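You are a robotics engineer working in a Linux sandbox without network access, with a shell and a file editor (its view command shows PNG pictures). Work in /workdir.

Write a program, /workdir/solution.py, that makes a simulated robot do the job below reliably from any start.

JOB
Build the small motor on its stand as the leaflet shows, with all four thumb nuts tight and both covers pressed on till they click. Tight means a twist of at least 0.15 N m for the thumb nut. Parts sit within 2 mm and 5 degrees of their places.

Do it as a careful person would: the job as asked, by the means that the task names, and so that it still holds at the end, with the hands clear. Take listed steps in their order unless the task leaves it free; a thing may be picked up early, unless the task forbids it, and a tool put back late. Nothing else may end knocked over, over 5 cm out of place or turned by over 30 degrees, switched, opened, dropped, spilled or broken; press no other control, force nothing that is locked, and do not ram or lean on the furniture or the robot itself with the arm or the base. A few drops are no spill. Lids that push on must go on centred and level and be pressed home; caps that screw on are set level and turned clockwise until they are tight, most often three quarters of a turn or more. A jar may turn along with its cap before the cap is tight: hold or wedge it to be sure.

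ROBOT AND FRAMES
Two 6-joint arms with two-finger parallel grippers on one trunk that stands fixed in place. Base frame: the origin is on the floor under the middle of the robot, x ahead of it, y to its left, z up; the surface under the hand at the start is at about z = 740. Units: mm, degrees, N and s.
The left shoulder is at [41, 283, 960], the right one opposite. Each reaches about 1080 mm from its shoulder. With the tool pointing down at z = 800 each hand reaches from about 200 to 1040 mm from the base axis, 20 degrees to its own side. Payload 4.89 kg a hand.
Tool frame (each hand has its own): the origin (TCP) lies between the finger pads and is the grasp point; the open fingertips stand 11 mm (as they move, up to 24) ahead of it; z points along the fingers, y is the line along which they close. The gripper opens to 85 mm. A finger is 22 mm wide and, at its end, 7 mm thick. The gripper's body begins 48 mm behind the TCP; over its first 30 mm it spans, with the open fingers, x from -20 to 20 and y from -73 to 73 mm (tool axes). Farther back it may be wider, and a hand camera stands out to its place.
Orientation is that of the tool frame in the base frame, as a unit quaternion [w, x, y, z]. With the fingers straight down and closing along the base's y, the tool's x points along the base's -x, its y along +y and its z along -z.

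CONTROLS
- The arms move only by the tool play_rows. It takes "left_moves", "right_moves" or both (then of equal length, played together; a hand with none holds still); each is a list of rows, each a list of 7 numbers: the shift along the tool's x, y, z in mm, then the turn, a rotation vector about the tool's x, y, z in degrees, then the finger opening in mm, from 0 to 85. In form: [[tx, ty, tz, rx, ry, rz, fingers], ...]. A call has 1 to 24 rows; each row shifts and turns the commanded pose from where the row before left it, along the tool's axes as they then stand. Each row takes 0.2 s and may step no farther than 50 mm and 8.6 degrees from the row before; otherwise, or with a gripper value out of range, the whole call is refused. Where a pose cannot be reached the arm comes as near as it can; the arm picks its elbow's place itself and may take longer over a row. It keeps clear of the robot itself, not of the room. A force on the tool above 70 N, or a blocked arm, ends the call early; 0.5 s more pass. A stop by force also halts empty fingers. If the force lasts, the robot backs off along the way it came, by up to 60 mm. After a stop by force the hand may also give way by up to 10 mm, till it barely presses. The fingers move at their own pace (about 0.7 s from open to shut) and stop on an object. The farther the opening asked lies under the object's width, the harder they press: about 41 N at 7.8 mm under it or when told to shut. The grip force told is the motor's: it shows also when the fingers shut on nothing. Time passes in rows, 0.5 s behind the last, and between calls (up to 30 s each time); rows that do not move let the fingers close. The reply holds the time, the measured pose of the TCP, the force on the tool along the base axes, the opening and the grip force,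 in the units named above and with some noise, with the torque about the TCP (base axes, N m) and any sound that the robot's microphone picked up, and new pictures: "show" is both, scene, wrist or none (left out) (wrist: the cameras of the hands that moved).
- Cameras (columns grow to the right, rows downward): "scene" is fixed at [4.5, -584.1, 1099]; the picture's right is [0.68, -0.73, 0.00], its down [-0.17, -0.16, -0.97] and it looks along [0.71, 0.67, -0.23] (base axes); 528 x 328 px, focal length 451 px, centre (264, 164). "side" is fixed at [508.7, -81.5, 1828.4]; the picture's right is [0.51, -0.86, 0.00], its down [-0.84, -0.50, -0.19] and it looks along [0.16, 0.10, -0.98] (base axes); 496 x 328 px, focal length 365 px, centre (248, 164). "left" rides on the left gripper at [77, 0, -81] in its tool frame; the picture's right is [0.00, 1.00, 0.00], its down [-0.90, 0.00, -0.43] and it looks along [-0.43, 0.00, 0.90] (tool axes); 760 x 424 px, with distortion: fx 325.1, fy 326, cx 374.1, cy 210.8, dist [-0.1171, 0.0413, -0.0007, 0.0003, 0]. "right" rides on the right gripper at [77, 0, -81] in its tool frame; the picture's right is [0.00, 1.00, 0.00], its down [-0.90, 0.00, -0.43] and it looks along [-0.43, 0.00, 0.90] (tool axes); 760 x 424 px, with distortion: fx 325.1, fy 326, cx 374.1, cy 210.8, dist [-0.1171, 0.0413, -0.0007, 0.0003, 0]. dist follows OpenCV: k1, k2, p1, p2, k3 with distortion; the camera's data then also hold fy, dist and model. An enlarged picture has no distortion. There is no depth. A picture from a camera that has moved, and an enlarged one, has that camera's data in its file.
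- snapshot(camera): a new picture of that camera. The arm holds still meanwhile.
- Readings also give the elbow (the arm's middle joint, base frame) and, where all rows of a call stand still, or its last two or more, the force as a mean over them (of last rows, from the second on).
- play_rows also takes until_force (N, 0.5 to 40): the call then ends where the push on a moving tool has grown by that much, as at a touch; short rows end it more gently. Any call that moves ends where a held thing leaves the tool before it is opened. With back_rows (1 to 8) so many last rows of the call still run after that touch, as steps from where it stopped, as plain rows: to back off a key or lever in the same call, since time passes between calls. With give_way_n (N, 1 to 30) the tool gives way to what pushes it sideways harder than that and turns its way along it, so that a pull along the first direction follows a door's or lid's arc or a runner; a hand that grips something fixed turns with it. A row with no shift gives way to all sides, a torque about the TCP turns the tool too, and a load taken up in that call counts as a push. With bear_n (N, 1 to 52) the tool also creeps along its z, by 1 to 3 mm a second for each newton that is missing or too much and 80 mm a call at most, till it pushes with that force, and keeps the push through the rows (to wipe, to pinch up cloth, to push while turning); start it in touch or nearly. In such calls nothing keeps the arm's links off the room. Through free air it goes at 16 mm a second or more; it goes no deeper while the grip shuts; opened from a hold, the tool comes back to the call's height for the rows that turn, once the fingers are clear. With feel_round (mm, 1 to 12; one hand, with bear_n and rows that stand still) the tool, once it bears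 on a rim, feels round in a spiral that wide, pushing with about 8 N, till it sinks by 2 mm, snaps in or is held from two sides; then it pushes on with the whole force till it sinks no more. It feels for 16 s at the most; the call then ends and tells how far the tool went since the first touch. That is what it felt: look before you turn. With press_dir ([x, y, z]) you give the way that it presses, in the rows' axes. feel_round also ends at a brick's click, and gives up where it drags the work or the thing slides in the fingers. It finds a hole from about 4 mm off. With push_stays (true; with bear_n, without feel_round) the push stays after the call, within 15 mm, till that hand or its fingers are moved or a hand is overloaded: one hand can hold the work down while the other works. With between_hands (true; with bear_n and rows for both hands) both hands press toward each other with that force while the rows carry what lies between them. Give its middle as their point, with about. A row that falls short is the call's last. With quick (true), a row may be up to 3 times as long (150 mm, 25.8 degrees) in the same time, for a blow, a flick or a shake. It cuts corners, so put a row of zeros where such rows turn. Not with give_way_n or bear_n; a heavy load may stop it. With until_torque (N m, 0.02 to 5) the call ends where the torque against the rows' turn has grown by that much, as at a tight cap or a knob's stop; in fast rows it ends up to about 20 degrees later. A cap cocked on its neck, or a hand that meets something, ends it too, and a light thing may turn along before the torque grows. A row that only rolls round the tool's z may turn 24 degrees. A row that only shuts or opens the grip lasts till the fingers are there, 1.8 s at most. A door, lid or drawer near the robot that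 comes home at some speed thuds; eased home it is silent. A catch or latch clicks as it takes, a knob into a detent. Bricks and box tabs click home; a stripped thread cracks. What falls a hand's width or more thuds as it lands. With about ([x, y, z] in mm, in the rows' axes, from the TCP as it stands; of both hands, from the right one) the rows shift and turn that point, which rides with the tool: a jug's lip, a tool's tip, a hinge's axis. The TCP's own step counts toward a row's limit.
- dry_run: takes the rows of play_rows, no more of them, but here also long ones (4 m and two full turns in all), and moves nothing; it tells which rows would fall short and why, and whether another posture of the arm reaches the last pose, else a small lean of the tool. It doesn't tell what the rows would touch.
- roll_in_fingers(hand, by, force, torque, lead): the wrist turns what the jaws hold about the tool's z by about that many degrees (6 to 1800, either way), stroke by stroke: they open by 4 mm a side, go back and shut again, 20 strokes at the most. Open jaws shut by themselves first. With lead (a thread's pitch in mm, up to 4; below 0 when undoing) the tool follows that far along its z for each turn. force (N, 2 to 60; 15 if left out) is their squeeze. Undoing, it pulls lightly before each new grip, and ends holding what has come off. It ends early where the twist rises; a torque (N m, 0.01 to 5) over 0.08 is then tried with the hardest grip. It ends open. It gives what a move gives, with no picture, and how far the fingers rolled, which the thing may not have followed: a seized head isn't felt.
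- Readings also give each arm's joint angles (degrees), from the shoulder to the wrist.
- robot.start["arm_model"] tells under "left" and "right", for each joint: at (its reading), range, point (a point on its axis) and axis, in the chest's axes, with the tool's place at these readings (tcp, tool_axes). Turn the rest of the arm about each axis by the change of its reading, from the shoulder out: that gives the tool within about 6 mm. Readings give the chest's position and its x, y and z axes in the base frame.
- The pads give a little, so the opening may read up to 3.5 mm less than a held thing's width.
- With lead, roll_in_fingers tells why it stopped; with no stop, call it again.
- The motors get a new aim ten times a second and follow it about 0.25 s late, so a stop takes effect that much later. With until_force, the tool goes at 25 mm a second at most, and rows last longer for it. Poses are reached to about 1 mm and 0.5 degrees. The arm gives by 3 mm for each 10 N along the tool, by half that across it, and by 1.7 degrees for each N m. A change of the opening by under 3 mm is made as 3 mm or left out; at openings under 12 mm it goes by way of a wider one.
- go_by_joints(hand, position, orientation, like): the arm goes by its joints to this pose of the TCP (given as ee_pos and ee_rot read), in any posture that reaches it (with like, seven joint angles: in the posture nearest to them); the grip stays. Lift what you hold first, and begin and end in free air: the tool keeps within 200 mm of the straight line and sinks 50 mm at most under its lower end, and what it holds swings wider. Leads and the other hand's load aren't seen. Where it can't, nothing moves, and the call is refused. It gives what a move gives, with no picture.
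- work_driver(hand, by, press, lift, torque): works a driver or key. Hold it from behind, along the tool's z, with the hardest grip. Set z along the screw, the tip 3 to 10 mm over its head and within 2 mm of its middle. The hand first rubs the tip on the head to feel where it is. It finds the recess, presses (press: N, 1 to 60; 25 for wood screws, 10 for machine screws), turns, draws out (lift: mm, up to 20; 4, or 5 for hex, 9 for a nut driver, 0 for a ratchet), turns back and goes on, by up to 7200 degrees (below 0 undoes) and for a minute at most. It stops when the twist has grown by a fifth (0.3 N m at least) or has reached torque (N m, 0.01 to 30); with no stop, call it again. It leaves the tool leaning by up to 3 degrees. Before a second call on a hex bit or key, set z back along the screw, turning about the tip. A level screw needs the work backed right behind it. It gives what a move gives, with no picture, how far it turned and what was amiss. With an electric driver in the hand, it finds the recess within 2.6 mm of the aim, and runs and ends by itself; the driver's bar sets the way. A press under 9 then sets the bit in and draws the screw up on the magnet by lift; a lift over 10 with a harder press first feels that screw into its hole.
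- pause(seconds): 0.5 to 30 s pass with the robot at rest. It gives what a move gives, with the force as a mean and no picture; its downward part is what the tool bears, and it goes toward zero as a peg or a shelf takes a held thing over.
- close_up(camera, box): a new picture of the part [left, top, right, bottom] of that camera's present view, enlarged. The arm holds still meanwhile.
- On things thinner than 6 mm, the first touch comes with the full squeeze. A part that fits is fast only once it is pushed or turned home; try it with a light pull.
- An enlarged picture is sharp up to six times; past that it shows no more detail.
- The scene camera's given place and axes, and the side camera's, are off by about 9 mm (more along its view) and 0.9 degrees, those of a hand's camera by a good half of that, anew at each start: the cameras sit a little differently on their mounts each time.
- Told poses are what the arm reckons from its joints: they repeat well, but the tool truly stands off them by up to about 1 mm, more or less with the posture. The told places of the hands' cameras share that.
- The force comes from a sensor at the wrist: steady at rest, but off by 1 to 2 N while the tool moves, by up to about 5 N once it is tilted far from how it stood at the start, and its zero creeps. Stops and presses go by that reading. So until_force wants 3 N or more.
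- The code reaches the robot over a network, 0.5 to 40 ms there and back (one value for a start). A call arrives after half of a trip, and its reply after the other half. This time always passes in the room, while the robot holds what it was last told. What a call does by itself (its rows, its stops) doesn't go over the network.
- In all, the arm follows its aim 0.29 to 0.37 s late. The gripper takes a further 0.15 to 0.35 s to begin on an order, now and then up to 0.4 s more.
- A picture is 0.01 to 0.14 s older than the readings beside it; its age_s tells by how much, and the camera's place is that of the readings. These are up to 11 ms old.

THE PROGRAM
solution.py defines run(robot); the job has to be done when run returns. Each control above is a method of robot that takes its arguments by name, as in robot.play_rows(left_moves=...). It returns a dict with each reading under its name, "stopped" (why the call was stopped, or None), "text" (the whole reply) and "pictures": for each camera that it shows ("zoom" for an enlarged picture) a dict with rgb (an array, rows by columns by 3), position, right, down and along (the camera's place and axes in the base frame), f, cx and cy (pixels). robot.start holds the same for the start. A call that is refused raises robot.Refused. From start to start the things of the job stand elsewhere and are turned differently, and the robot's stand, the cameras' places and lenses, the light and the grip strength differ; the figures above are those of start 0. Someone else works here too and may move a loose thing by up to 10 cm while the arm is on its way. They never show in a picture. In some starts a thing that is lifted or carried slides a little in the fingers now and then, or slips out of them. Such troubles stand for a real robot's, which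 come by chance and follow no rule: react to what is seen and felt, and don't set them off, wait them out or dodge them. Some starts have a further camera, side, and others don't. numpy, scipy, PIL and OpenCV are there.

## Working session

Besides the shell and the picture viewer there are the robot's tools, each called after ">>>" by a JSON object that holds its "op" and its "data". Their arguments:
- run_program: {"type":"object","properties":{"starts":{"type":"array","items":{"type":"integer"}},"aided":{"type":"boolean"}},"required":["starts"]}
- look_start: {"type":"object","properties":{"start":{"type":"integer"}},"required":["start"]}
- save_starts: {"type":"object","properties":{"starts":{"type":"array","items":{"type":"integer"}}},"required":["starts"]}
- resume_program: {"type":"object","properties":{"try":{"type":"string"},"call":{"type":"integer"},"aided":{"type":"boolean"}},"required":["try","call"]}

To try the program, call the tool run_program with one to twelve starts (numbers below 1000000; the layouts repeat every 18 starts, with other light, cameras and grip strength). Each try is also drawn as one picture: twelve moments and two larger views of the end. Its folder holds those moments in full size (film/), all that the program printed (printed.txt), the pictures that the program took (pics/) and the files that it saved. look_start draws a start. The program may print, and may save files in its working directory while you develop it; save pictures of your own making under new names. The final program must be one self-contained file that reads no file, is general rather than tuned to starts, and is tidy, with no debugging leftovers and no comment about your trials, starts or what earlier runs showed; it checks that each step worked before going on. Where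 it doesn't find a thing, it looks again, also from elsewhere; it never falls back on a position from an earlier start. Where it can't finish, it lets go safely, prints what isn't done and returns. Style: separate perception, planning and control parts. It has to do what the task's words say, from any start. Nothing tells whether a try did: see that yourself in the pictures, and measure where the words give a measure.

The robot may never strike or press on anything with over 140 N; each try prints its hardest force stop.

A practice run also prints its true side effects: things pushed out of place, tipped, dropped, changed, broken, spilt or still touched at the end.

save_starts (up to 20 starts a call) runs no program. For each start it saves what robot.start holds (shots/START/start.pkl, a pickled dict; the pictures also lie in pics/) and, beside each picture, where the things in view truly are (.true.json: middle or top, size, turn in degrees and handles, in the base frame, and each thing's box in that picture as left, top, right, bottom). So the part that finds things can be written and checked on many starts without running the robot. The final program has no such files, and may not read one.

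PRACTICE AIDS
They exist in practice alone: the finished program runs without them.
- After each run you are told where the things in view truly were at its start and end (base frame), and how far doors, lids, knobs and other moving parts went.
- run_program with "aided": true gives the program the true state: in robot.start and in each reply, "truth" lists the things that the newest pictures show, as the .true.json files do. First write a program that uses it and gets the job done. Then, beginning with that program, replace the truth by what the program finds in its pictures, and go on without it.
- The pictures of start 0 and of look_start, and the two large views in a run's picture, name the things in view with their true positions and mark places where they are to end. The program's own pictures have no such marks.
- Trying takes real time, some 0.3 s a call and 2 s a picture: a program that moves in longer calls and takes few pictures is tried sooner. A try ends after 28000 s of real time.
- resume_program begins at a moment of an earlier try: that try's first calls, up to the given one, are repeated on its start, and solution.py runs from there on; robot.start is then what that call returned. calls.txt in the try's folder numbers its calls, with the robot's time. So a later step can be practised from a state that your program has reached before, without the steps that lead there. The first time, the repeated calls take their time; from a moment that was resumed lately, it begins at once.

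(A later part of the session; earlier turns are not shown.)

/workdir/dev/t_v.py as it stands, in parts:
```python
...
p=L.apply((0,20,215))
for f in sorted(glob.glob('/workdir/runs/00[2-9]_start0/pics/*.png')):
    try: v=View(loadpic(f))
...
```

>>> {"op": "run_program", "data": {"starts": [54,55,56,57,58,59,60,61,62,63,64,65]}}

```text
start 54: the program ran to its end; ended at 1781 s after 1005 calls; force stops 0; side effects: none; picture: runs/031_start54/film.png
truly, at the start (base frame, mm): ball bearing middle [567.0, -41.0, 745.0], turned 26.0 degrees; finned stator middle [737.0, 394.0, 772.0], turned -17.0 degrees; motor rotor middle [570.0, 223.0, 806.0], turned -127.0 degrees; ball bearing middle [582.0, 116.0, 745.0], turned -163.0 degrees; rear end shield middle [839.0, -100.0, 751.0], turned -90.0 degrees; spacer sleeve middle [808.0, -314.0, 746.0], turned 121.0 degrees; spacer sleeve middle [862.0, 113.0, 746.0], turned -128.0 degrees; spacer sleeve middle [885.0, 56.0, 746.0], turned 59.0 degrees; spacer sleeve middle [533.0, 57.0, 746.0], turned 161.0 degrees; encoder wheel middle [682.0, -260.0, 747.0], turned -139.0 degrees; run capacitor middle [727.0, 309.0, 753.0], turned -89.0 degrees; terminal block middle [700.0, 269.0, 752.0], turned -19.0 degrees; thumb nut middle [644.0, -133.0, 745.0], turned 153.0 degrees; thumb nut middle [644.0, -86.0, 745.0], turned 78.0 degrees; thumb nut middle [630.0, -176.0, 745.0], turned -109.0 degrees; thumb nut middle [731.0, -155.0, 745.0], turned -176.0 degrees
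truly, at the end (base frame, mm): ball bearing middle [750.0, 100.0, 789.0], turned 24.0 degrees; finned stator middle [750.0, 100.0, 816.0], turned -17.0 degrees; ball bearing middle [751.0, 100.0, 854.0], turned -162.0 degrees; rear end shield middle [751.0, 100.0, 856.0], turned -90.0 degrees; spacer sleeve middle [715.0, 65.0, 862.0], turned 121.0 degrees; spacer sleeve middle [785.0, 65.0, 862.0], turned -84.0 degrees; spacer sleeve middle [716.0, 136.0, 862.0], turned 0.0 degrees; spacer sleeve middle [785.0, 135.0, 862.0], turned 161.0 degrees; encoder wheel middle [750.0, 100.0, 876.0], turned -139.0 degrees; run capacitor middle [679.0, 112.0, 794.0], turned 90.0 degrees; terminal block middle [678.0, 86.0, 793.0], turned -90.0 degrees; thumb nut middle [715.0, 135.0, 873.0], turned 115.0 degrees; thumb nut middle [785.0, 65.0, 873.0], turned -36.0 degrees; thumb nut middle [715.0, 65.0, 873.0], turned -173.0 degrees; thumb nut middle [785.0, 135.0, 873.0], turned 173.0 degrees; encoder cover middle [751.0, 100.0, 874.0], turned 63.0 degrees
The motor is built.

start 55: the program ran to its end; ended at 1375 s after 819 calls; force stops 0; side effects: none; picture: runs/031_start55/film.png
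truly, at the start (base frame, mm): ball bearing middle [731.0, -44.0, 745.0], turned -51.0 degrees; finned stator middle [901.0, 455.0, 772.0], turned -106.0 degrees; motor rotor middle [772.0, 476.0, 806.0], turned -133.0 degrees; ball bearing middle [725.0, 296.0, 745.0], turned 51.0 degrees; rear end shield middle [809.0, -189.0, 751.0], turned -88.0 degrees; spacer sleeve middle [886.0, -39.0, 746.0], turned 146.0 degrees; spacer sleeve middle [557.0, -211.0, 746.0], turned 170.0 degrees; spacer sleeve middle [630.0, -205.0, 746.0], turned 152.0 degrees; spacer sleeve middle [606.0, -103.0, 746.0], turned 160.0 degrees; encoder wheel middle [636.0, -260.0, 747.0], turned 109.0 degrees; run capacitor middle [612.0, 3.0, 753.0], turned 74.0 degrees; terminal block middle [586.0, 113.0, 752.0], turned -165.0 degrees; thumb nut middle [891.0, 225.0, 745.0], turned 84.0 degrees; thumb nut middle [788.0, -85.0, 745.0], turned -164.0 degrees; thumb nut middle [730.0, 220.0, 745.0], turned -50.0 degrees; thumb nut middle [668.0, -57.0, 745.0], turned -84.0 degrees
truly, at the end (base frame, mm): ball bearing middle [750.0, 100.0, 854.0], turned -50.0 degrees; finned stator middle [750.0, 100.0, 816.0], turned -123.0 degrees; motor rotor middle [750.0, 100.0, 820.0], turned -134.0 degrees; ball bearing middle [750.0, 100.0, 789.0], turned 49.0 degrees; rear end shield middle [750.0, 100.0, 856.0], turned -90.0 degrees; spacer sleeve middle [715.0, 136.0, 862.0], turned 115.0 degrees; spacer sleeve middle [785.0, 65.0, 862.0], turned -148.0 degrees; spacer sleeve middle [785.0, 135.0, 862.0], turned 159.0 degrees; encoder wheel middle [750.0, 100.0, 876.0], turned 110.0 degrees; run capacitor middle [678.0, 112.0, 794.0], turned 90.0 degrees; terminal block middle [678.0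, 86.0, 793.0], turned -90.0 degrees; thumb nut middle [785.0, 65.0, 873.0], turned 52.0 degrees; thumb nut middle [715.0, 65.0, 873.0], turned -158.0 degrees; thumb nut middle [715.0, 135.0, 873.0], turned -26.0 degrees; thumb nut middle [785.0, 135.0, 873.0], turned -96.0 degrees; encoder cover middle [750.0, 100.0, 874.0], turned 135.0 degrees
The motor is built.

start 56: the program ran to its end; ended at 1387 s after 833 calls; force stops 0; side effects: none; picture: runs/031_start56/film.png
truly, at the start (base frame, mm): ball bearing middle [819.0, 266.0, 745.0], turned -38.0 degrees; finned stator middle [838.0, 522.0, 772.0], turned -169.0 degrees; motor rotor middle [603.0, 514.0, 806.0], turned 69.0 degrees; ball bearing middle [546.0, 109.0, 745.0], turned 123.0 degrees; rear end shield middle [616.0, -150.0, 751.0], turned -117.0 degrees; spacer sleeve middle [646.0, 266.0, 746.0], turned 138.0 degrees; spacer sleeve middle [624.0, -354.0, 746.0], turned 73.0 degrees; spacer sleeve middle [728.0, -276.0, 746.0], turned -150.0 degrees; encoder wheel middle [572.0, 36.0, 747.0], turned 94.0 degrees; run capacitor middle [878.0, 391.0, 753.0], turned 130.0 degrees; terminal block middle [686.0, 314.0, 752.0], turned 20.0 degrees; thumb nut middle [866.0, 125.0, 745.0], turned -173.0 degrees; thumb nut middle [752.0, -39.0, 745.0], turned -84.0 degrees; thumb nut middle [793.0, 33.0, 745.0], turned 53.0 degrees; thumb nut middle [662.0, 33.0, 745.0], turned -105.0 degrees; encoder cover middle [860.0, -279.0, 758.0], turned -88.0 degrees
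truly, at the end (base frame, mm): ball bearing middle [750.0, 150.0, 854.0], turned 36.0 degrees; finned stator middle [750.0, 150.0, 816.0], turned -166.0 degrees; motor rotor middle [750.0, 150.0, 820.0], turned 69.0 degrees; ball bearing middle [750.0, 150.0, 789.0], turned 124.0 degrees; rear end shield middle [750.0, 150.0, 856.0], turned -90.0 degrees; spacer sleeve middle [785.0, 185.0, 862.0], turned -125.0 degrees; spacer sleeve middle [785.0, 114.0, 862.0], turned -149.0 degrees; spacer sleeve middle [715.0, 184.0, 862.0], turned 88.0 degrees; encoder wheel middle [750.0, 150.0, 876.0], turned 94.0 degrees; run capacitor middle [678.0, 162.0, 794.0], turned -90.0 degrees; terminal block middle [678.0, 136.0, 793.0], turned 90.0 degrees; thumb nut middle [785.0, 114.0, 873.0], turned 104.0 degrees; thumb nut middle [785.0, 184.0, 873.0], turned -94.0 degrees; thumb nut middle [715.0, 185.0, 873.0], turned -36.0 degrees; thumb nut middle [715.0, 115.0, 873.0], turned -33.0 degrees; encoder cover middle [750.0, 150.0, 874.0], turned -88.0 degrees
The motor is built.

start 57: the program ran to its end; ended at 1400 s after 854 calls; force stops 0; side effects: none; picture: runs/031_start57/film.png
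truly, at the start (base frame, mm): ball bearing middle [851.0, 176.0, 745.0], turned -174.0 degrees; finned stator middle [713.0, 445.0, 772.0], turned -70.0 degrees; motor rotor middle [630.0, 157.0, 806.0], turned -119.0 degrees; ball bearing middle [567.0, 67.0, 745.0], turned 165.0 degrees; rear end shield middle [810.0, -204.0, 751.0], turned -23.0 degrees; spacer sleeve middle [732.0, -117.0, 746.0], turned 101.0 degrees; spacer sleeve middle [598.0, -40.0, 746.0], turned -38.0 degrees; spacer sleeve middle [681.0, 157.0, 746.0], turned -95.0 degrees; spacer sleeve middle [577.0, -221.0, 746.0], turned 154.0 degrees; encoder wheel middle [777.0, -79.0, 747.0], turned 147.0 degrees; run capacitor middle [582.0, -96.0, 753.0], turned -137.0 degrees; terminal block middle [595.0, 383.0, 752.0], turned 130.0 degrees; thumb nut middle [716.0, 199.0, 745.0], turned -74.0 degrees; thumb nut middle [736.0, -380.0, 745.0], turned 125.0 degrees; thumb nut middle [692.0, -117.0, 745.0], turned -50.0 degrees; thumb nut middle [735.0, -296.0, 745.0], turned -61.0 degrees
truly, at the end (base frame, mm): ball bearing middle [750.0, 50.0, 854.0], turned -100.0 degrees; finned stator middle [750.0, 49.0, 816.0], turned -72.0 degrees; motor rotor middle [750.0, 49.0, 820.0], turned -120.0 degrees; ball bearing middle [750.0, 49.0, 789.0], turned 162.0 degrees; rear end shield middle [750.0, 50.0, 856.0], turned 0.0 degrees; spacer sleeve middle [715.0, 15.0, 862.0], turned 100.0 degrees; spacer sleeve middle [785.0, 84.0, 862.0], turned -51.0 degrees; spacer sleeve middle [785.0, 15.0, 862.0], turned -161.0 degrees; encoder wheel middle [750.0, 49.0, 876.0], turned 147.0 degrees; run capacitor middle [678.0, 62.0, 794.0], turned -90.0 degrees; terminal block middle [678.0, 36.0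, 793.0], turned 90.0 degrees; thumb nut middle [785.0, 84.0, 873.0], turned -82.0 degrees; thumb nut middle [715.0, 15.0, 873.0], turned 123.0 degrees; thumb nut middle [715.0, 85.0, 873.0], turned -80.0 degrees; thumb nut middle [785.0, 14.0, 873.0], turned -98.0 degrees; encoder cover middle [750.0, 50.0, 874.0], turned -89.0 degrees
The motor is built.

start 58: the program ran to its end; ended at 1739 s after 967 calls; force stops 0; side effects: none; picture: runs/031_start58/film.png
truly, at the start (base frame, mm): ball bearing middle [968.0, 35.0, 745.0], turned 96.0 degrees; finned stator middle [885.0, 382.0, 772.0], turned 32.0 degrees; motor rotor middle [764.0, 395.0, 806.0], turned 180.0 degrees; ball bearing middle [967.0, 250.0, 745.0], turned 27.0 degrees; rear end shield middle [912.0, -148.0, 751.0], turned 22.0 degrees; spacer sleeve middle [736.0, -385.0, 746.0], turned -54.0 degrees; spacer sleeve middle [630.0, -294.0, 746.0], turned -35.0 degrees; spacer sleeve middle [816.0, -375.0, 746.0], turned -122.0 degrees; spacer sleeve middle [665.0, -151.0, 746.0], turned -9.0 degrees; encoder wheel middle [917.0, -345.0, 747.0], turned -151.0 degrees; run capacitor middle [785.0, 194.0, 753.0], turned 138.0 degrees; terminal block middle [652.0, 115.0, 752.0], turned -108.0 degrees; thumb nut middle [683.0, 21.0, 745.0], turned 2.0 degrees; thumb nut middle [809.0, -230.0, 745.0], turned -13.0 degrees; thumb nut middle [885.0, -238.0, 745.0], turned -9.0 degrees; thumb nut middle [711.0, -108.0, 745.0], turned 72.0 degrees
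truly, at the end (base frame, mm): ball bearing middle [850.0, 0.0, 854.0], turned 156.0 degrees; finned stator middle [850.0, -1.0, 816.0], turned 17.0 degrees; motor rotor middle [850.0, 0.0, 820.0], turned 164.0 degrees; ball bearing middle [850.0, 0.0, 789.0], turned -1.0 degrees; rear end shield middle [850.0, 0.0, 856.0], turned -1.0 degrees; spacer sleeve middle [885.0, -35.0, 862.0], turned -35.0 degrees; spacer sleeve middle [816.0, 35.0, 862.0], turned -151.0 degrees; spacer sleeve middle [885.0, 35.0, 862.0], turned -8.0 degrees; encoder wheel middle [850.0, 0.0, 876.0], turned -152.0 degrees; run capacitor middle [778.0, 12.0, 794.0], turned 89.0 degrees; terminal block middle [778.0, -14.0, 793.0], turned -91.0 degrees; thumb nut middle [885.0, 34.0, 873.0], turned -22.0 degrees; thumb nut middle [815.0, -35.0, 873.0], turned -16.0 degrees; thumb nut middle [885.0, -36.0, 873.0], turned -25.0 degrees; thumb nut middle [815.0, 35.0, 873.0], turned 4.0 degrees; encoder cover middle [850.0, 0.0, 874.0], turned -132.0 degrees
The motor is built.

start 59: the program ran to its end; ended at 1322 s after 799 calls; force stops 0; side effects: none; picture: runs/031_start59/film.png
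truly, at the start (base frame, mm): ball bearing middle [779.0, 327.0, 745.0], turned 71.0 degrees; finned stator middle [853.0, 475.0, 772.0], turned -99.0 degrees; motor rotor middle [687.0, 282.0, 806.0], turned 162.0 degrees; ball bearing middle [626.0, 221.0, 745.0], turned -20.0 degrees; rear end shield middle [883.0, -153.0, 751.0], turned 84.0 degrees; spacer sleeve middle [936.0, 32.0, 746.0], turned -161.0 degrees; spacer sleeve middle [833.0, 188.0, 746.0], turned -52.0 degrees; spacer sleeve middle [833.0, -16.0, 746.0], turned 13.0 degrees; spacer sleeve middle [691.0, -197.0, 746.0], turned -78.0 degrees; encoder wheel middle [620.0, -293.0, 747.0], turned 15.0 degrees; run capacitor middle [744.0, 269.0, 753.0], turned -108.0 degrees; terminal block middle [629.0, 52.0, 752.0], turned -160.0 degrees; thumb nut middle [647.0, -85.0, 745.0], turned -25.0 degrees; thumb nut middle [720.0, -274.0, 745.0], turned 158.0 degrees; thumb nut middle [720.0, -112.0, 745.0], turned 44.0 degrees; thumb nut middle [703.0, -44.0, 745.0], turned 108.0 degrees
truly, at the end (base frame, mm): ball bearing middle [800.0, 100.0, 854.0], turned 69.0 degrees; finned stator middle [800.0, 100.0, 816.0], turned -99.0 degrees; motor rotor middle [800.0, 100.0, 820.0], turned 165.0 degrees; ball bearing middle [800.0, 100.0, 789.0], turned -23.0 degrees; rear end shield middle [800.0, 100.0, 856.0], turned 90.0 degrees; spacer sleeve middle [835.0, 65.0, 862.0], turned 153.0 degrees; spacer sleeve middle [765.0, 135.0, 862.0], turned 41.0 degrees; spacer sleeve middle [765.0, 65.0, 862.0], turned -33.0 degrees; spacer sleeve middle [835.0, 135.0, 862.0], turned -80.0 degrees; encoder wheel middle [800.0, 100.0, 876.0], turned 15.0 degrees; run capacitor middle [728.0, 112.0,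 794.0], turned -91.0 degrees; terminal block middle [728.0, 86.0, 793.0], turned -91.0 degrees; thumb nut middle [835.0, 65.0, 873.0], turned -18.0 degrees; thumb nut middle [765.0, 135.0, 873.0], turned 136.0 degrees; thumb nut middle [765.0, 65.0, 873.0], turned 42.0 degrees; thumb nut middle [835.0, 135.0, 873.0], turned 98.0 degrees
The motor is built.

start 60: the program ran to its end; ended at 1306 s after 845 calls; force stops 0; side effects: none; picture: runs/031_start60/film.png
truly, at the start (base frame, mm): ball bearing middle [656.0, 302.0, 745.0], turned 132.0 degrees; finned stator middle [734.0, 471.0, 772.0], turned -85.0 degrees; motor rotor middle [988.0, 275.0, 806.0], turned -119.0 degrees; ball bearing middle [853.0, 440.0, 745.0], turned 44.0 degrees; rear end shield middle [997.0, 12.0, 751.0], turned 53.0 degrees; spacer sleeve middle [843.0, -20.0, 746.0], turned -117.0 degrees; spacer sleeve middle [847.0, 85.0, 746.0], turned 3.0 degrees; spacer sleeve middle [641.0, 90.0, 746.0], turned -87.0 degrees; spacer sleeve middle [979.0, 199.0, 746.0], turned -170.0 degrees; encoder wheel middle [736.0, 70.0, 747.0], turned -38.0 degrees; run capacitor middle [834.0, 359.0, 753.0], turned 87.0 degrees; terminal block middle [660.0, 175.0, 752.0], turned 59.0 degrees; thumb nut middle [729.0, -192.0, 745.0], turned -20.0 degrees; thumb nut middle [824.0, 33.0, 745.0], turned 155.0 degrees; thumb nut middle [644.0, -119.0, 745.0], turned 30.0 degrees; thumb nut middle [760.0, 17.0, 745.0], turned 176.0 degrees
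truly, at the end (base frame, mm): ball bearing middle [850.0, 200.0, 789.0], turned 135.0 degrees; finned stator middle [850.0, 200.0, 816.0], turned -85.0 degrees; motor rotor middle [850.0, 200.0, 820.0], turned -119.0 degrees; ball bearing middle [850.0, 200.0, 854.0], turned 44.0 degrees; rear end shield middle [850.0, 200.0, 856.0], turned 0.0 degrees; spacer sleeve middle [815.0, 165.0, 862.0], turned -43.0 degrees; spacer sleeve middle [885.0, 165.0, 862.0], turned -43.0 degrees; spacer sleeve middle [885.0, 235.0, 862.0], turned -88.0 degrees; spacer sleeve middle [816.0, 235.0, 862.0], turned -172.0 degrees; encoder wheel middle [850.0, 200.0, 876.0], turned -38.0 degrees; run capacitor middle [778.0, 212.0, 794.0], turned 90.0 degrees; terminal block middle [778.0, 186.0, 793.0], turned 89.0 degrees; thumb nut middle [815.0, 235.0, 873.0], turned -40.0 degrees; thumb nut middle [815.0, 165.0, 873.0], turned 157.0 degrees; thumb nut middle [885.0, 235.0, 873.0], turned 16.0 degrees; thumb nut middle [885.0, 165.0, 873.0], turned 179.0 degrees
The motor is built.

start 61: the program ran to its end; ended at 1290 s after 805 calls; force stops 0; side effects: none; picture: runs/031_start61/film.png
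truly, at the start (base frame, mm): ball bearing middle [650.0, 569.0, 745.0], turned 162.0 degrees; finned stator middle [798.0, 486.0, 772.0], turned 84.0 degrees; motor rotor middle [752.0, 287.0, 806.0], turned 169.0 degrees; ball bearing middle [652.0, -46.0, 745.0], turned 84.0 degrees; rear end shield middle [777.0, -49.0, 751.0], turned -143.0 degrees; spacer sleeve middle [575.0, -208.0, 746.0], turned -83.0 degrees; spacer sleeve middle [626.0, -242.0, 746.0], turned 2.0 degrees; spacer sleeve middle [937.0, -82.0, 746.0], turned -80.0 degrees; spacer sleeve middle [832.0, 46.0, 746.0], turned -84.0 degrees; encoder wheel middle [559.0, 77.0, 747.0], turned -28.0 degrees; run capacitor middle [580.0, 327.0, 753.0], turned -151.0 degrees; terminal block middle [637.0, 342.0, 752.0], turned 89.0 degrees; thumb nut middle [685.0, -91.0, 745.0], turned -78.0 degrees; thumb nut middle [580.0, -38.0, 745.0], turned 31.0 degrees; thumb nut middle [576.0, 138.0, 745.0], turned -151.0 degrees; thumb nut middle [831.0, -177.0, 745.0], turned 67.0 degrees
truly, at the end (base frame, mm): ball bearing middle [750.0, 150.0, 789.0], turned 159.0 degrees; finned stator middle [750.0, 150.0, 816.0], turned 84.0 degrees; motor rotor middle [750.0, 150.0, 820.0], turned 169.0 degrees; ball bearing middle [750.0, 150.0, 854.0], turned 114.0 degrees; rear end shield middle [750.0, 149.0, 856.0], turned -180.0 degrees; spacer sleeve middle [785.0, 185.0, 862.0], turned -84.0 degrees; spacer sleeve middle [715.0, 185.0, 862.0], turned -125.0 degrees; spacer sleeve middle [785.0, 115.0, 862.0], turned 4.0 degrees; encoder wheel middle [750.0, 150.0, 876.0], turned -28.0 degrees; run capacitor middle [678.0, 161.0, 794.0], turned 90.0 degrees; terminal block middle [678.0, 135.0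, 793.0], turned 90.0 degrees; thumb nut middle [715.0, 115.0, 873.0], turned -82.0 degrees; thumb nut middle [785.0, 185.0, 873.0], turned 23.0 degrees; thumb nut middle [785.0, 115.0, 873.0], turned 142.0 degrees; thumb nut middle [715.0, 185.0, 873.0], turned 33.0 degrees; encoder cover middle [750.0, 149.0, 874.0], turned -172.0 degrees
The motor is built.

start 62: the program ran to its end; ended at 1393 s after 809 calls; force stops 0; side effects: none; picture: runs/031_start62/film.png
truly, at the start (base frame, mm): ball bearing middle [976.0, 85.0, 745.0], turned -103.0 degrees; finned stator middle [687.0, 132.0, 772.0], turned -163.0 degrees; motor rotor middle [969.0, 181.0, 806.0], turned 140.0 degrees; ball bearing middle [809.0, -27.0, 745.0], turned 147.0 degrees; rear end shield middle [905.0, -91.0, 751.0], turned -95.0 degrees; spacer sleeve middle [976.0, -111.0, 746.0], turned -152.0 degrees; spacer sleeve middle [858.0, 233.0, 746.0], turned -180.0 degrees; spacer sleeve middle [739.0, -15.0, 746.0], turned 48.0 degrees; spacer sleeve middle [679.0, 42.0, 746.0], turned -171.0 degrees; encoder wheel middle [784.0, -216.0, 747.0], turned -95.0 degrees; run capacitor middle [813.0, 249.0, 753.0], turned -175.0 degrees; terminal block middle [733.0, 349.0, 752.0], turned 176.0 degrees; thumb nut middle [861.0, -173.0, 745.0], turned 94.0 degrees; thumb nut middle [778.0, -117.0, 745.0], turned 135.0 degrees; thumb nut middle [994.0, 32.0, 745.0], turned -132.0 degrees; thumb nut middle [819.0, -334.0, 745.0], turned -83.0 degrees
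truly, at the end (base frame, mm): ball bearing middle [850.0, 99.0, 854.0], turned -34.0 degrees; finned stator middle [850.0, 100.0, 816.0], turned -163.0 degrees; motor rotor middle [850.0, 99.0, 820.0], turned 141.0 degrees; ball bearing middle [850.0, 99.0, 789.0], turned -155.0 degrees; rear end shield middle [850.0, 99.0, 856.0], turned -90.0 degrees; spacer sleeve middle [816.0, 135.0, 862.0], turned -152.0 degrees; spacer sleeve middle [815.0, 64.0, 862.0], turned -180.0 degrees; spacer sleeve middle [885.0, 64.0, 862.0], turned 124.0 degrees; spacer sleeve middle [885.0, 134.0, 862.0], turned -171.0 degrees; encoder wheel middle [850.0, 99.0, 876.0], turned -80.0 degrees; run capacitor middle [778.0, 111.0, 794.0], turned 90.0 degrees; terminal block middle [779.0, 85.0, 793.0], turned 90.0 degrees; thumb nut middle [885.0, 64.0, 873.0], turned 79.0 degrees; thumb nut middle [885.0, 134.0, 873.0], turned 110.0 degrees; thumb nut middle [815.0, 134.0, 873.0], turned 151.0 degrees; thumb nut middle [815.0, 64.0, 873.0], turned -82.0 degrees
The motor is built.

start 63: the program ran to its end; ended at 1706 s after 982 calls; force stops 0; side effects: none; picture: runs/031_start63/film.png
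truly, at the start (base frame, mm): ball bearing middle [732.0, 369.0, 745.0], turned -41.0 degrees; finned stator middle [945.0, 408.0, 772.0], turned -23.0 degrees; motor rotor middle [795.0, 359.0, 806.0], turned 165.0 degrees; ball bearing middle [905.0, 215.0, 745.0], turned -58.0 degrees; rear end shield middle [957.0, -241.0, 751.0], turned 105.0 degrees; spacer sleeve middle [981.0, 80.0, 746.0], turned 97.0 degrees; spacer sleeve middle [695.0, -182.0, 746.0], turned -178.0 degrees; spacer sleeve middle [665.0, -10.0, 746.0], turned 45.0 degrees; spacer sleeve middle [617.0, 112.0, 746.0], turned 131.0 degrees; encoder wheel middle [717.0, -50.0, 747.0], turned -61.0 degrees; run capacitor middle [780.0, 436.0, 753.0], turned -178.0 degrees; terminal block middle [754.0, 269.0, 752.0], turned 131.0 degrees; thumb nut middle [676.0, 255.0, 745.0], turned 160.0 degrees; thumb nut middle [769.0, -142.0, 745.0], turned -129.0 degrees; thumb nut middle [947.0, 8.0, 745.0], turned 153.0 degrees; thumb nut middle [792.0, -191.0, 745.0], turned 133.0 degrees
truly, at the end (base frame, mm): ball bearing middle [800.0, 100.0, 854.0], turned -42.0 degrees; finned stator middle [800.0, 100.0, 816.0], turned -23.0 degrees; motor rotor middle [800.0, 100.0, 820.0], turned 164.0 degrees; ball bearing middle [800.0, 100.0, 789.0], turned -136.0 degrees; rear end shield middle [800.0, 100.0, 856.0], turned 89.0 degrees; spacer sleeve middle [766.0, 135.0, 862.0], turned 84.0 degrees; spacer sleeve middle [835.0, 65.0, 862.0], turned -1.0 degrees; spacer sleeve middle [835.0, 134.0, 862.0], turned 130.0 degrees; encoder wheel middle [800.0, 100.0, 876.0], turned -62.0 degrees; run capacitor middle [728.0, 112.0, 794.0], turned -90.0 degrees; terminal block middle [728.0, 86.0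, 793.0], turned 90.0 degrees; thumb nut middle [835.0, 134.0, 873.0], turned 144.0 degrees; thumb nut middle [765.0, 65.0, 873.0], turned -102.0 degrees; thumb nut middle [765.0, 135.0, 873.0], turned 118.0 degrees; thumb nut middle [835.0, 64.0, 873.0], turned 111.0 degrees; encoder cover middle [800.0, 100.0, 874.0], turned -101.0 degrees
The motor is built.

start 64: the program ran to its end; ended at 1316 s after 807 calls; force stops 0; side effects: none; picture: runs/031_start64/film.png
truly, at the start (base frame, mm): ball bearing middle [762.0, 310.0, 745.0], turned -147.0 degrees; finned stator middle [785.0, 464.0, 772.0], turned 0.0 degrees; motor rotor middle [668.0, 211.0, 806.0], turned -114.0 degrees; ball bearing middle [538.0, 87.0, 745.0], turned 91.0 degrees; rear end shield middle [870.0, -287.0, 751.0], turned -106.0 degrees; spacer sleeve middle [599.0, 178.0, 746.0], turned 72.0 degrees; spacer sleeve middle [525.0, -340.0, 746.0], turned -48.0 degrees; spacer sleeve middle [559.0, -139.0, 746.0], turned -82.0 degrees; spacer sleeve middle [643.0, -151.0, 746.0], turned -43.0 degrees; encoder wheel middle [727.0, -128.0, 747.0], turned -109.0 degrees; run capacitor middle [647.0, 354.0, 753.0], turned -33.0 degrees; terminal block middle [495.0, 132.0, 752.0], turned 43.0 degrees; thumb nut middle [580.0, -94.0, 745.0], turned 51.0 degrees; thumb nut middle [819.0, 131.0, 745.0], turned -119.0 degrees; thumb nut middle [655.0, -239.0, 745.0], turned 28.0 degrees; thumb nut middle [648.0, -101.0, 745.0], turned -140.0 degrees
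truly, at the end (base frame, mm): ball bearing middle [700.0, 50.0, 854.0], turned -71.0 degrees; finned stator middle [700.0, 50.0, 816.0], turned 0.0 degrees; motor rotor middle [700.0, 50.0, 820.0], turned -114.0 degrees; ball bearing middle [700.0, 50.0, 789.0], turned 90.0 degrees; rear end shield middle [700.0, 50.0, 856.0], turned -90.0 degrees; spacer sleeve middle [735.0, 85.0, 862.0], turned 71.0 degrees; spacer sleeve middle [735.0, 15.0, 862.0], turned -130.0 degrees; spacer sleeve middle [665.0, 85.0, 862.0], turned -102.0 degrees; encoder wheel middle [700.0, 50.0, 876.0], turned -109.0 degrees; run capacitor middle [628.0, 62.0, 794.0], turned 89.0 degrees; terminal block middle [628.0, 36.0, 793.0], turned 90.0 degrees; thumb nut middle [735.0, 85.0, 873.0], turned 39.0 degrees; thumb nut middle [665.0, 85.0, 873.0], turned -139.0 degrees; thumb nut middle [665.0, 15.0, 873.0], turned 27.0 degrees; thumb nut middle [735.0, 15.0, 873.0], turned -174.0 degrees; encoder cover middle [700.0, 50.0, 874.0], turned -23.0 degrees
The motor is built.

start 65: the program ran to its end; ended at 1372 s after 850 calls; force stops 1, the hardest at 70 N; side effects: none; picture: runs/031_start65/film.png
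truly, at the start (base frame, mm): ball bearing middle [886.0, 183.0, 745.0], turned -34.0 degrees; finned stator middle [817.0, 428.0, 772.0], turned 158.0 degrees; motor rotor middle [714.0, 210.0, 806.0], turned 81.0 degrees; ball bearing middle [590.0, 11.0, 745.0], turned -131.0 degrees; rear end shield middle [837.0, -203.0, 751.0], turned -122.0 degrees; spacer sleeve middle [668.0, -216.0, 746.0], turned 79.0 degrees; spacer sleeve middle [585.0, -152.0, 746.0], turned 7.0 degrees; spacer sleeve middle [714.0, -250.0, 746.0], turned 128.0 degrees; spacer sleeve middle [915.0, -64.0, 746.0], turned -106.0 degrees; encoder wheel middle [845.0, 38.0, 747.0], turned -178.0 degrees; run capacitor middle [604.0, -81.0, 753.0], turned 78.0 degrees; terminal block middle [565.0, 475.0, 752.0], turned 80.0 degrees; thumb nut middle [883.0, 103.0, 745.0], turned 137.0 degrees; thumb nut middle [692.0, -90.0, 745.0], turned 137.0 degrees; thumb nut middle [653.0, -329.0, 745.0], turned 2.0 degrees; thumb nut middle [697.0, -316.0, 745.0], turned 138.0 degrees
truly, at the end (base frame, mm): ball bearing middle [750.0, 49.0, 854.0], turned -34.0 degrees; finned stator middle [750.0, 49.0, 816.0], turned 158.0 degrees; motor rotor middle [750.0, 49.0, 820.0], turned 81.0 degrees; ball bearing middle [749.0, 49.0, 789.0], turned -134.0 degrees; rear end shield middle [750.0, 49.0, 856.0], turned -90.0 degrees; spacer sleeve middle [785.0, 15.0, 862.0], turned 63.0 degrees; spacer sleeve middle [785.0, 84.0, 862.0], turned 3.0 degrees; spacer sleeve middle [714.0, 15.0, 862.0], turned 130.0 degrees; spacer sleeve middle [715.0, 85.0, 862.0], turned -150.0 degrees; encoder wheel middle [750.0, 49.0, 876.0], turned -59.0 degrees; run capacitor middle [678.0, 61.0, 794.0],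 turned 90.0 degrees; terminal block middle [677.0, 35.0, 793.0], turned 90.0 degrees; thumb nut middle [715.0, 85.0, 873.0], turned 132.0 degrees; thumb nut middle [785.0, 84.0, 873.0], turned 127.0 degrees; thumb nut middle [785.0, 14.0, 873.0], turned -22.0 degrees; thumb nut middle [715.0, 15.0, 873.0], turned 122.0 degrees
The motor is built.
```

```bash
cd /workdir && du -sh . && ls runs/031_start54 runs/031_start54/film && ls runs/031_start54/pics | wc -l && ls runs/031_start54/pics | tail -8 && head -c 1500 runs/031_start54/calls.txt && tail -n 30 runs/031_start54/calls.txt | cut -c1-250
```

```text
1.8G	.
runs/031_start54:
calls.txt
film
film.png
pics
printed.txt
solution.py

runs/031_start54/film:
00_0s.png
01_37s.png
02_98s.png
03_155s.png
04_244s.png
05_402s.png
06_609s.png
07_837s.png
08_1102s.png
09_1364s.png
10_1593s.png
11_1781s.png
560
945_zoom.json
945_zoom.png
962_zoom.json
962_zoom.png
974_zoom.json
974_zoom.png
997_zoom.json
997_zoom.png
1 5.7 s play_rows
2 7.5 s play_rows
3 7.5 s close_up
4 9.3 s play_rows
5 9.3 s close_up
6 9.4 s close_up
7 11.4 s play_rows
8 11.4 s close_up
9 15.1 s play_rows
10 15.1 s close_up
11 16.3 s close_up
12 18.8 s play_rows
13 18.8 s close_up
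14 25.7 s play_rows
15 27.9 s play_rows
16 27.9 s close_up
17 29.7 s play_rows
18 29.7 s close_up
19 29.8 s close_up
20 31.8 s play_rows
21 31.8 s close_up
22 35.3 s play_rows
23 35.3 s close_up
24 36.8 s close_up
25 39.2 s play_rows
26 39.2 s close_up
27 42.9 s play_rows
28 42.9 s close_up
29 42.9 s snapshot
30 46.1 s play_rows
31 46.1 s close_up
32 75.9 s play_rows
33 75.9 s close_up
34 77.6 s play_rows
35 80.5 s play_rows
36 80.6 s close_up
37 82.4 s play_rows
38 83.6 s play_rows
39 83.6 s close_up
40 87.5 s play_rows
41 87.5 s close_up
42 87.6 s close_up
43 89.1 s play_rows
44 90.9 s play_rows
45 90.9 s close_up
46 91.0 s close_up
47 92.3 s play_rows
48 93.1 s play_rows
49 93.9 s play_rows
50 94.7 s play_rows
51 95.5 s play_rows
52 96.3 s play_rows
53 97.1 s play_rows
54 98.5 s play_rows
55 99.5 s play_rows
56 100.5 s play_rows
57 102.1 s play_rows
58 103.5 s play_rows
59 103.5 s close_up
60 103.8 s close_up
61 109.3 s play_rows
62 109.3 s close_up
63 110.7 s play_rows
64 113.5 s play_rows
65 113.5 s close_up
66 115.2 s play_rows
67 116.6 s play_rows
68 116.6 s close_up
69 122.1 s play_rows
70 123.7 s play_rows
71 123.7 s close_up
72 123.8 s close_up
73 125.2 s play_rows
74 127.0 s play_rows
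75 127.0 s close_up
76 127.1 s close_up
77 128.976 1747.7 s play_rows
977 1747.8 s close_up
978 1747.8 s close_up
979 1750.3 s play_rows
980 1751.1 s play_rows
981 1751.9 s play_rows
982 1752.7 s play_rows
983 1753.5 s play_rows
984 1754.3 s play_rows
985 1755.1 s play_rows
986 1756.5 s play_rows
987 1757.5 s play_rows
988 1759.1 s play_rows
989 1760.3 s play_rows
990 1761.3 s play_rows
991 1761.3 s close_up
992 1762.8 s close_up
993 1765.3 s play_rows
994 1765.3 s close_up
995 1768.0 s play_rows
996 1770.2 s play_rows
997 1771.0 s play_rows
998 1771.8 s play_rows
999 1772.6 s play_rows
1000 1773.4 s play_rows
1001 1774.6 s play_rows
1002 1775.4 s play_rows
1003 1775.4 s close_up
1004 1776.8 s close_up
1005 1780.6 s play_rows
```

View /workdir/runs/031_start54/film.png

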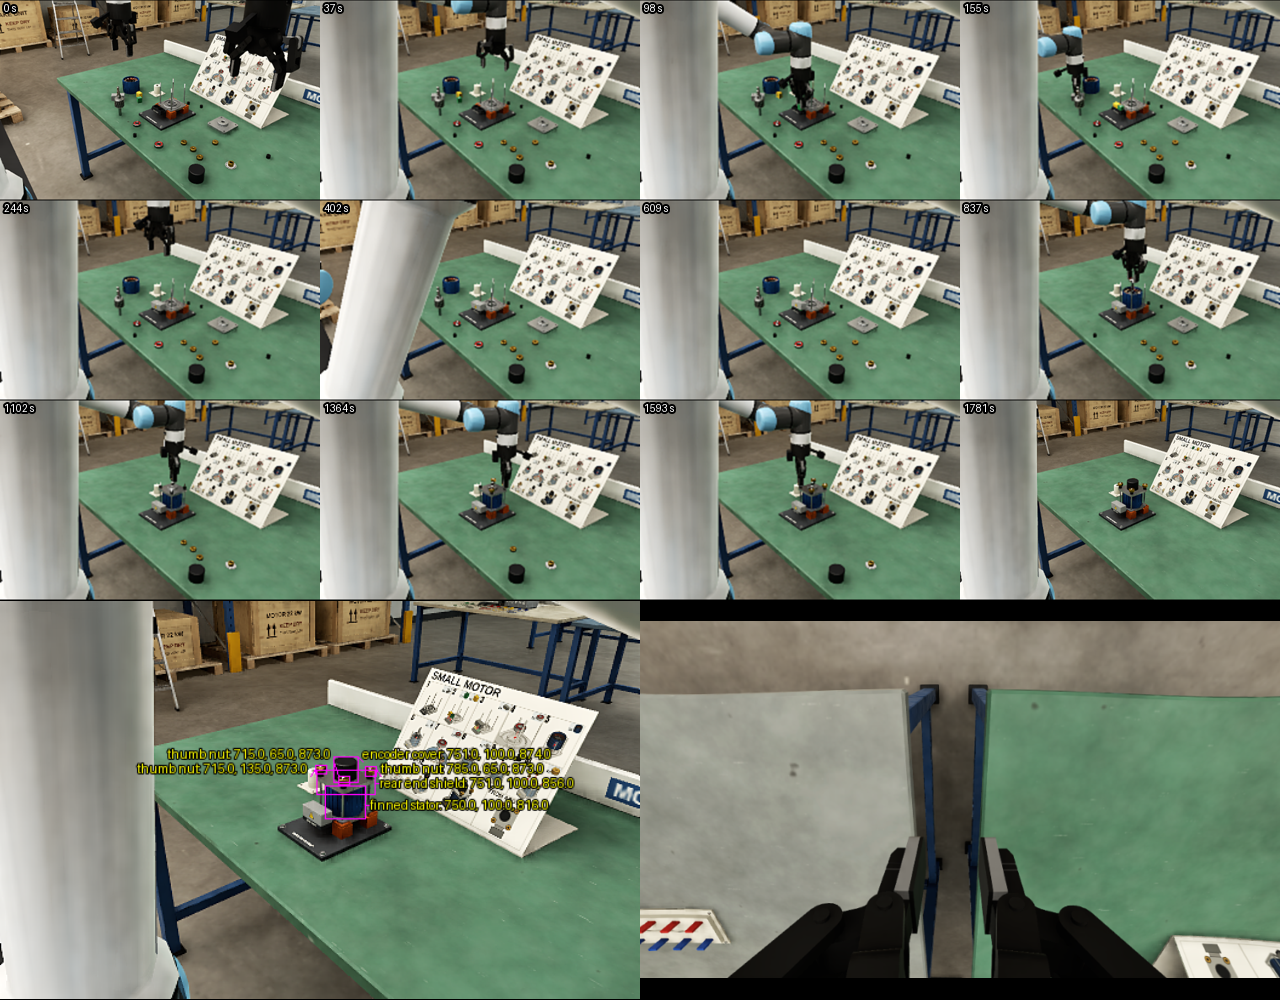

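```bash
cd /workdir && cat > dev/ends.py <<'EOF'
import sys,glob,cv2,numpy as np,re
tiles=[]
for d in sorted(glob.glob(f'runs/{sys.argv[1]}_*')):
    fs=sorted(glob.glob(d+'/pics/*_zoom.png'),key=lambda f:int(re.findall(r'(\d+)_zoom',f)[0]))
    im=cv2.imread(fs[-2]); im=cv2.resize(im,(480,268),interpolation=cv2.INTER_AREA)
    cv2.putText(im,d[5:],(4,16),0,0.55,(0,255,255),2); tiles.append(im)
while len(tiles)%3: tiles.append(tiles[0]*0)
cv2.imwrite('v/m.png',np.vstack([np.hstack(tiles[i:i+3]) for i in range(0,len(tiles),3)]))
tiles=[]
for d in sorted(glob.glob(f'runs/{sys.argv[1]}_*')):
    im=cv2.imread(sorted(glob.glob(d+'/film/*.png'))[-1]); h,w=im.shape[:2]
    im=cv2.resize(im[int(.25*h):int(.8*h),int(.3*w):int(.8*w)],(400,280),interpolation=cv2.INTER_CUBIC)
    cv2.putText(im,d[5:],(4,16),0,0.55,(0,255,255),2); tiles.append(im)
while len(tiles)%4: tiles.append(tiles[0]*0)
cv2.imwrite('v/e.png',np.vstack([np.hstack(tiles[i:i+4]) for i in range(0,len(tiles),4)]))
EOF
python dev/ends.py 031; cat runs/031_start54/pics/997_zoom.json; cat runs/031_start54/printed.txt; ls runs/031_start54/pics | sort -n | tail -6
```

```text
{"position": [605.5, -260.6, 1009.6], "right": [-0.0079, 1.0, -0.0006], "down": [0.902, 0.0073, 0.4318], "along": [0.4318, 0.0029, -0.902], "f": 1222.8, "cx": 388.4, "cy": 405.4, "age_s": 0.032}The motor is built.
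1051_zoom.json
1051_zoom.png
1061_zoom.json
1061_zoom.png
1062_zoom.json
1062_zoom.png
```

View /workdir/v/e.png

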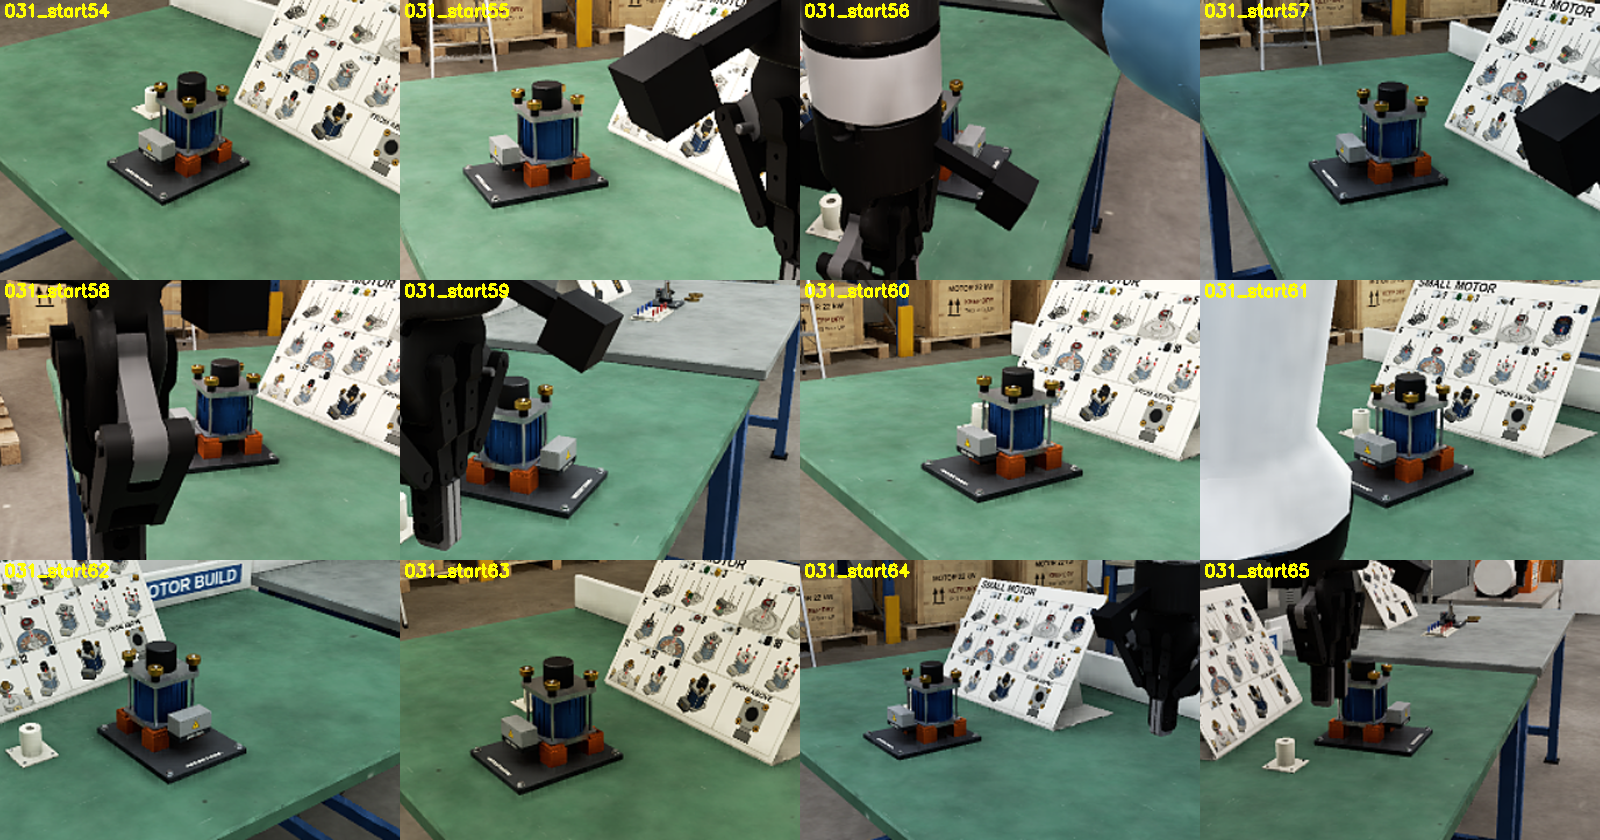

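View /workdir/v/m.png

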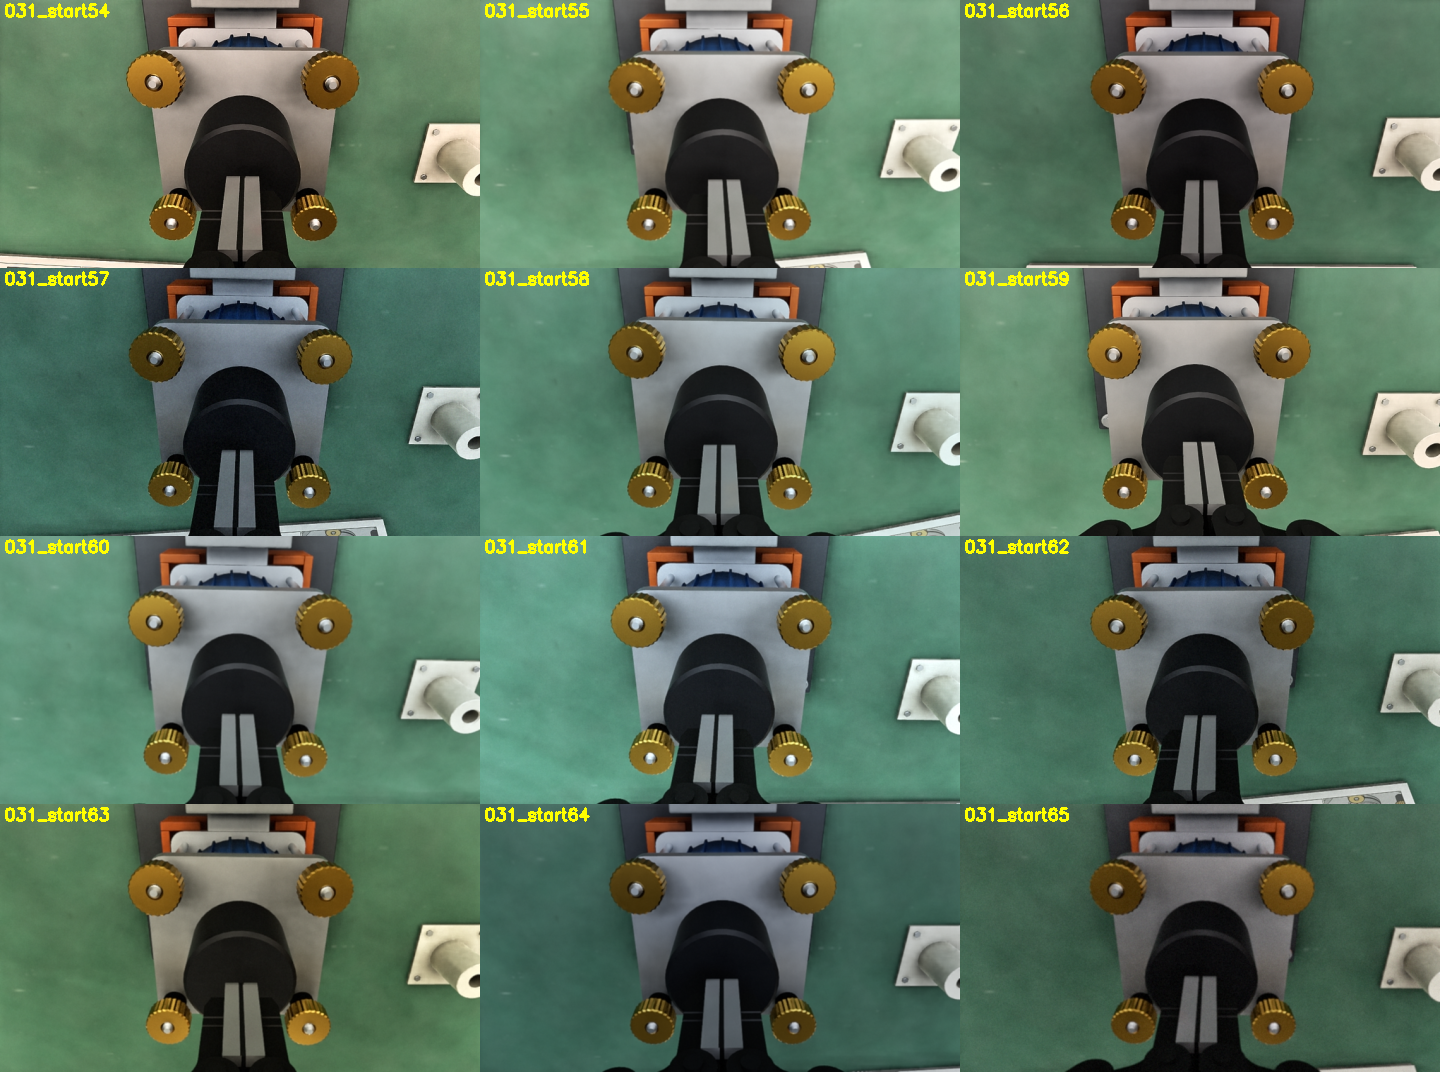

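```bash
cd /workdir && cat > dev/seq.py <<'EOF'
"""seq.py RUN first last [cols width]: the program's pictures by their running number"""
import sys,glob,cv2,numpy as np,re
d='runs/'+sys.argv[1]; a,b=int(sys.argv[2]),int(sys.argv[3]); c=int(sys.argv[4]) if len(sys.argv)>4 else 8; w=int(sys.argv[5]) if len(sys.argv)>5 else 220
fs=sorted(glob.glob(d+'/pics/*.png'),key=lambda f:int(re.findall(r'/(\d+)_[a-z]+.png',f)[0]))
calls=[l.split() for l in open(d+'/calls.txt') if 'close_up' in l or 'snapshot' in l]
fs=fs[len(fs)-len(calls):]
tiles=[]
for f,cl in list(zip(fs,calls)):
    if a<=float(cl[1])<=b:
        im=cv2.resize(cv2.imread(f),(w,w*424//760),interpolation=cv2.INTER_AREA)
        cv2.putText(im,f'{cl[0]} {float(cl[1]):.0f}s',(2,12),0,0.42,(0,255,255),1); tiles.append(im)
print(len(fs),len(calls),len(tiles))
while len(tiles)%c: tiles.append(tiles[0]*0)
cv2.imwrite('v/m.png',np.vstack([np.hstack(tiles[i:i+c]) for i in range(0,len(tiles),c)]))
EOF
python dev/seq.py 031_start54 140 720 9 190; for d in runs/031*; do echo $d $(grep -c close_up $d/calls.txt); done
```

```text
276 276 86
runs/031_start54 275
runs/031_start55 213
runs/031_start56 214
runs/031_start57 213
runs/031_start58 238
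runs/031_start59 208
runs/031_start60 209
runs/031_start61 206
runs/031_start62 214
runs/031_start63 268
runs/031_start64 202
runs/031_start65 212
```

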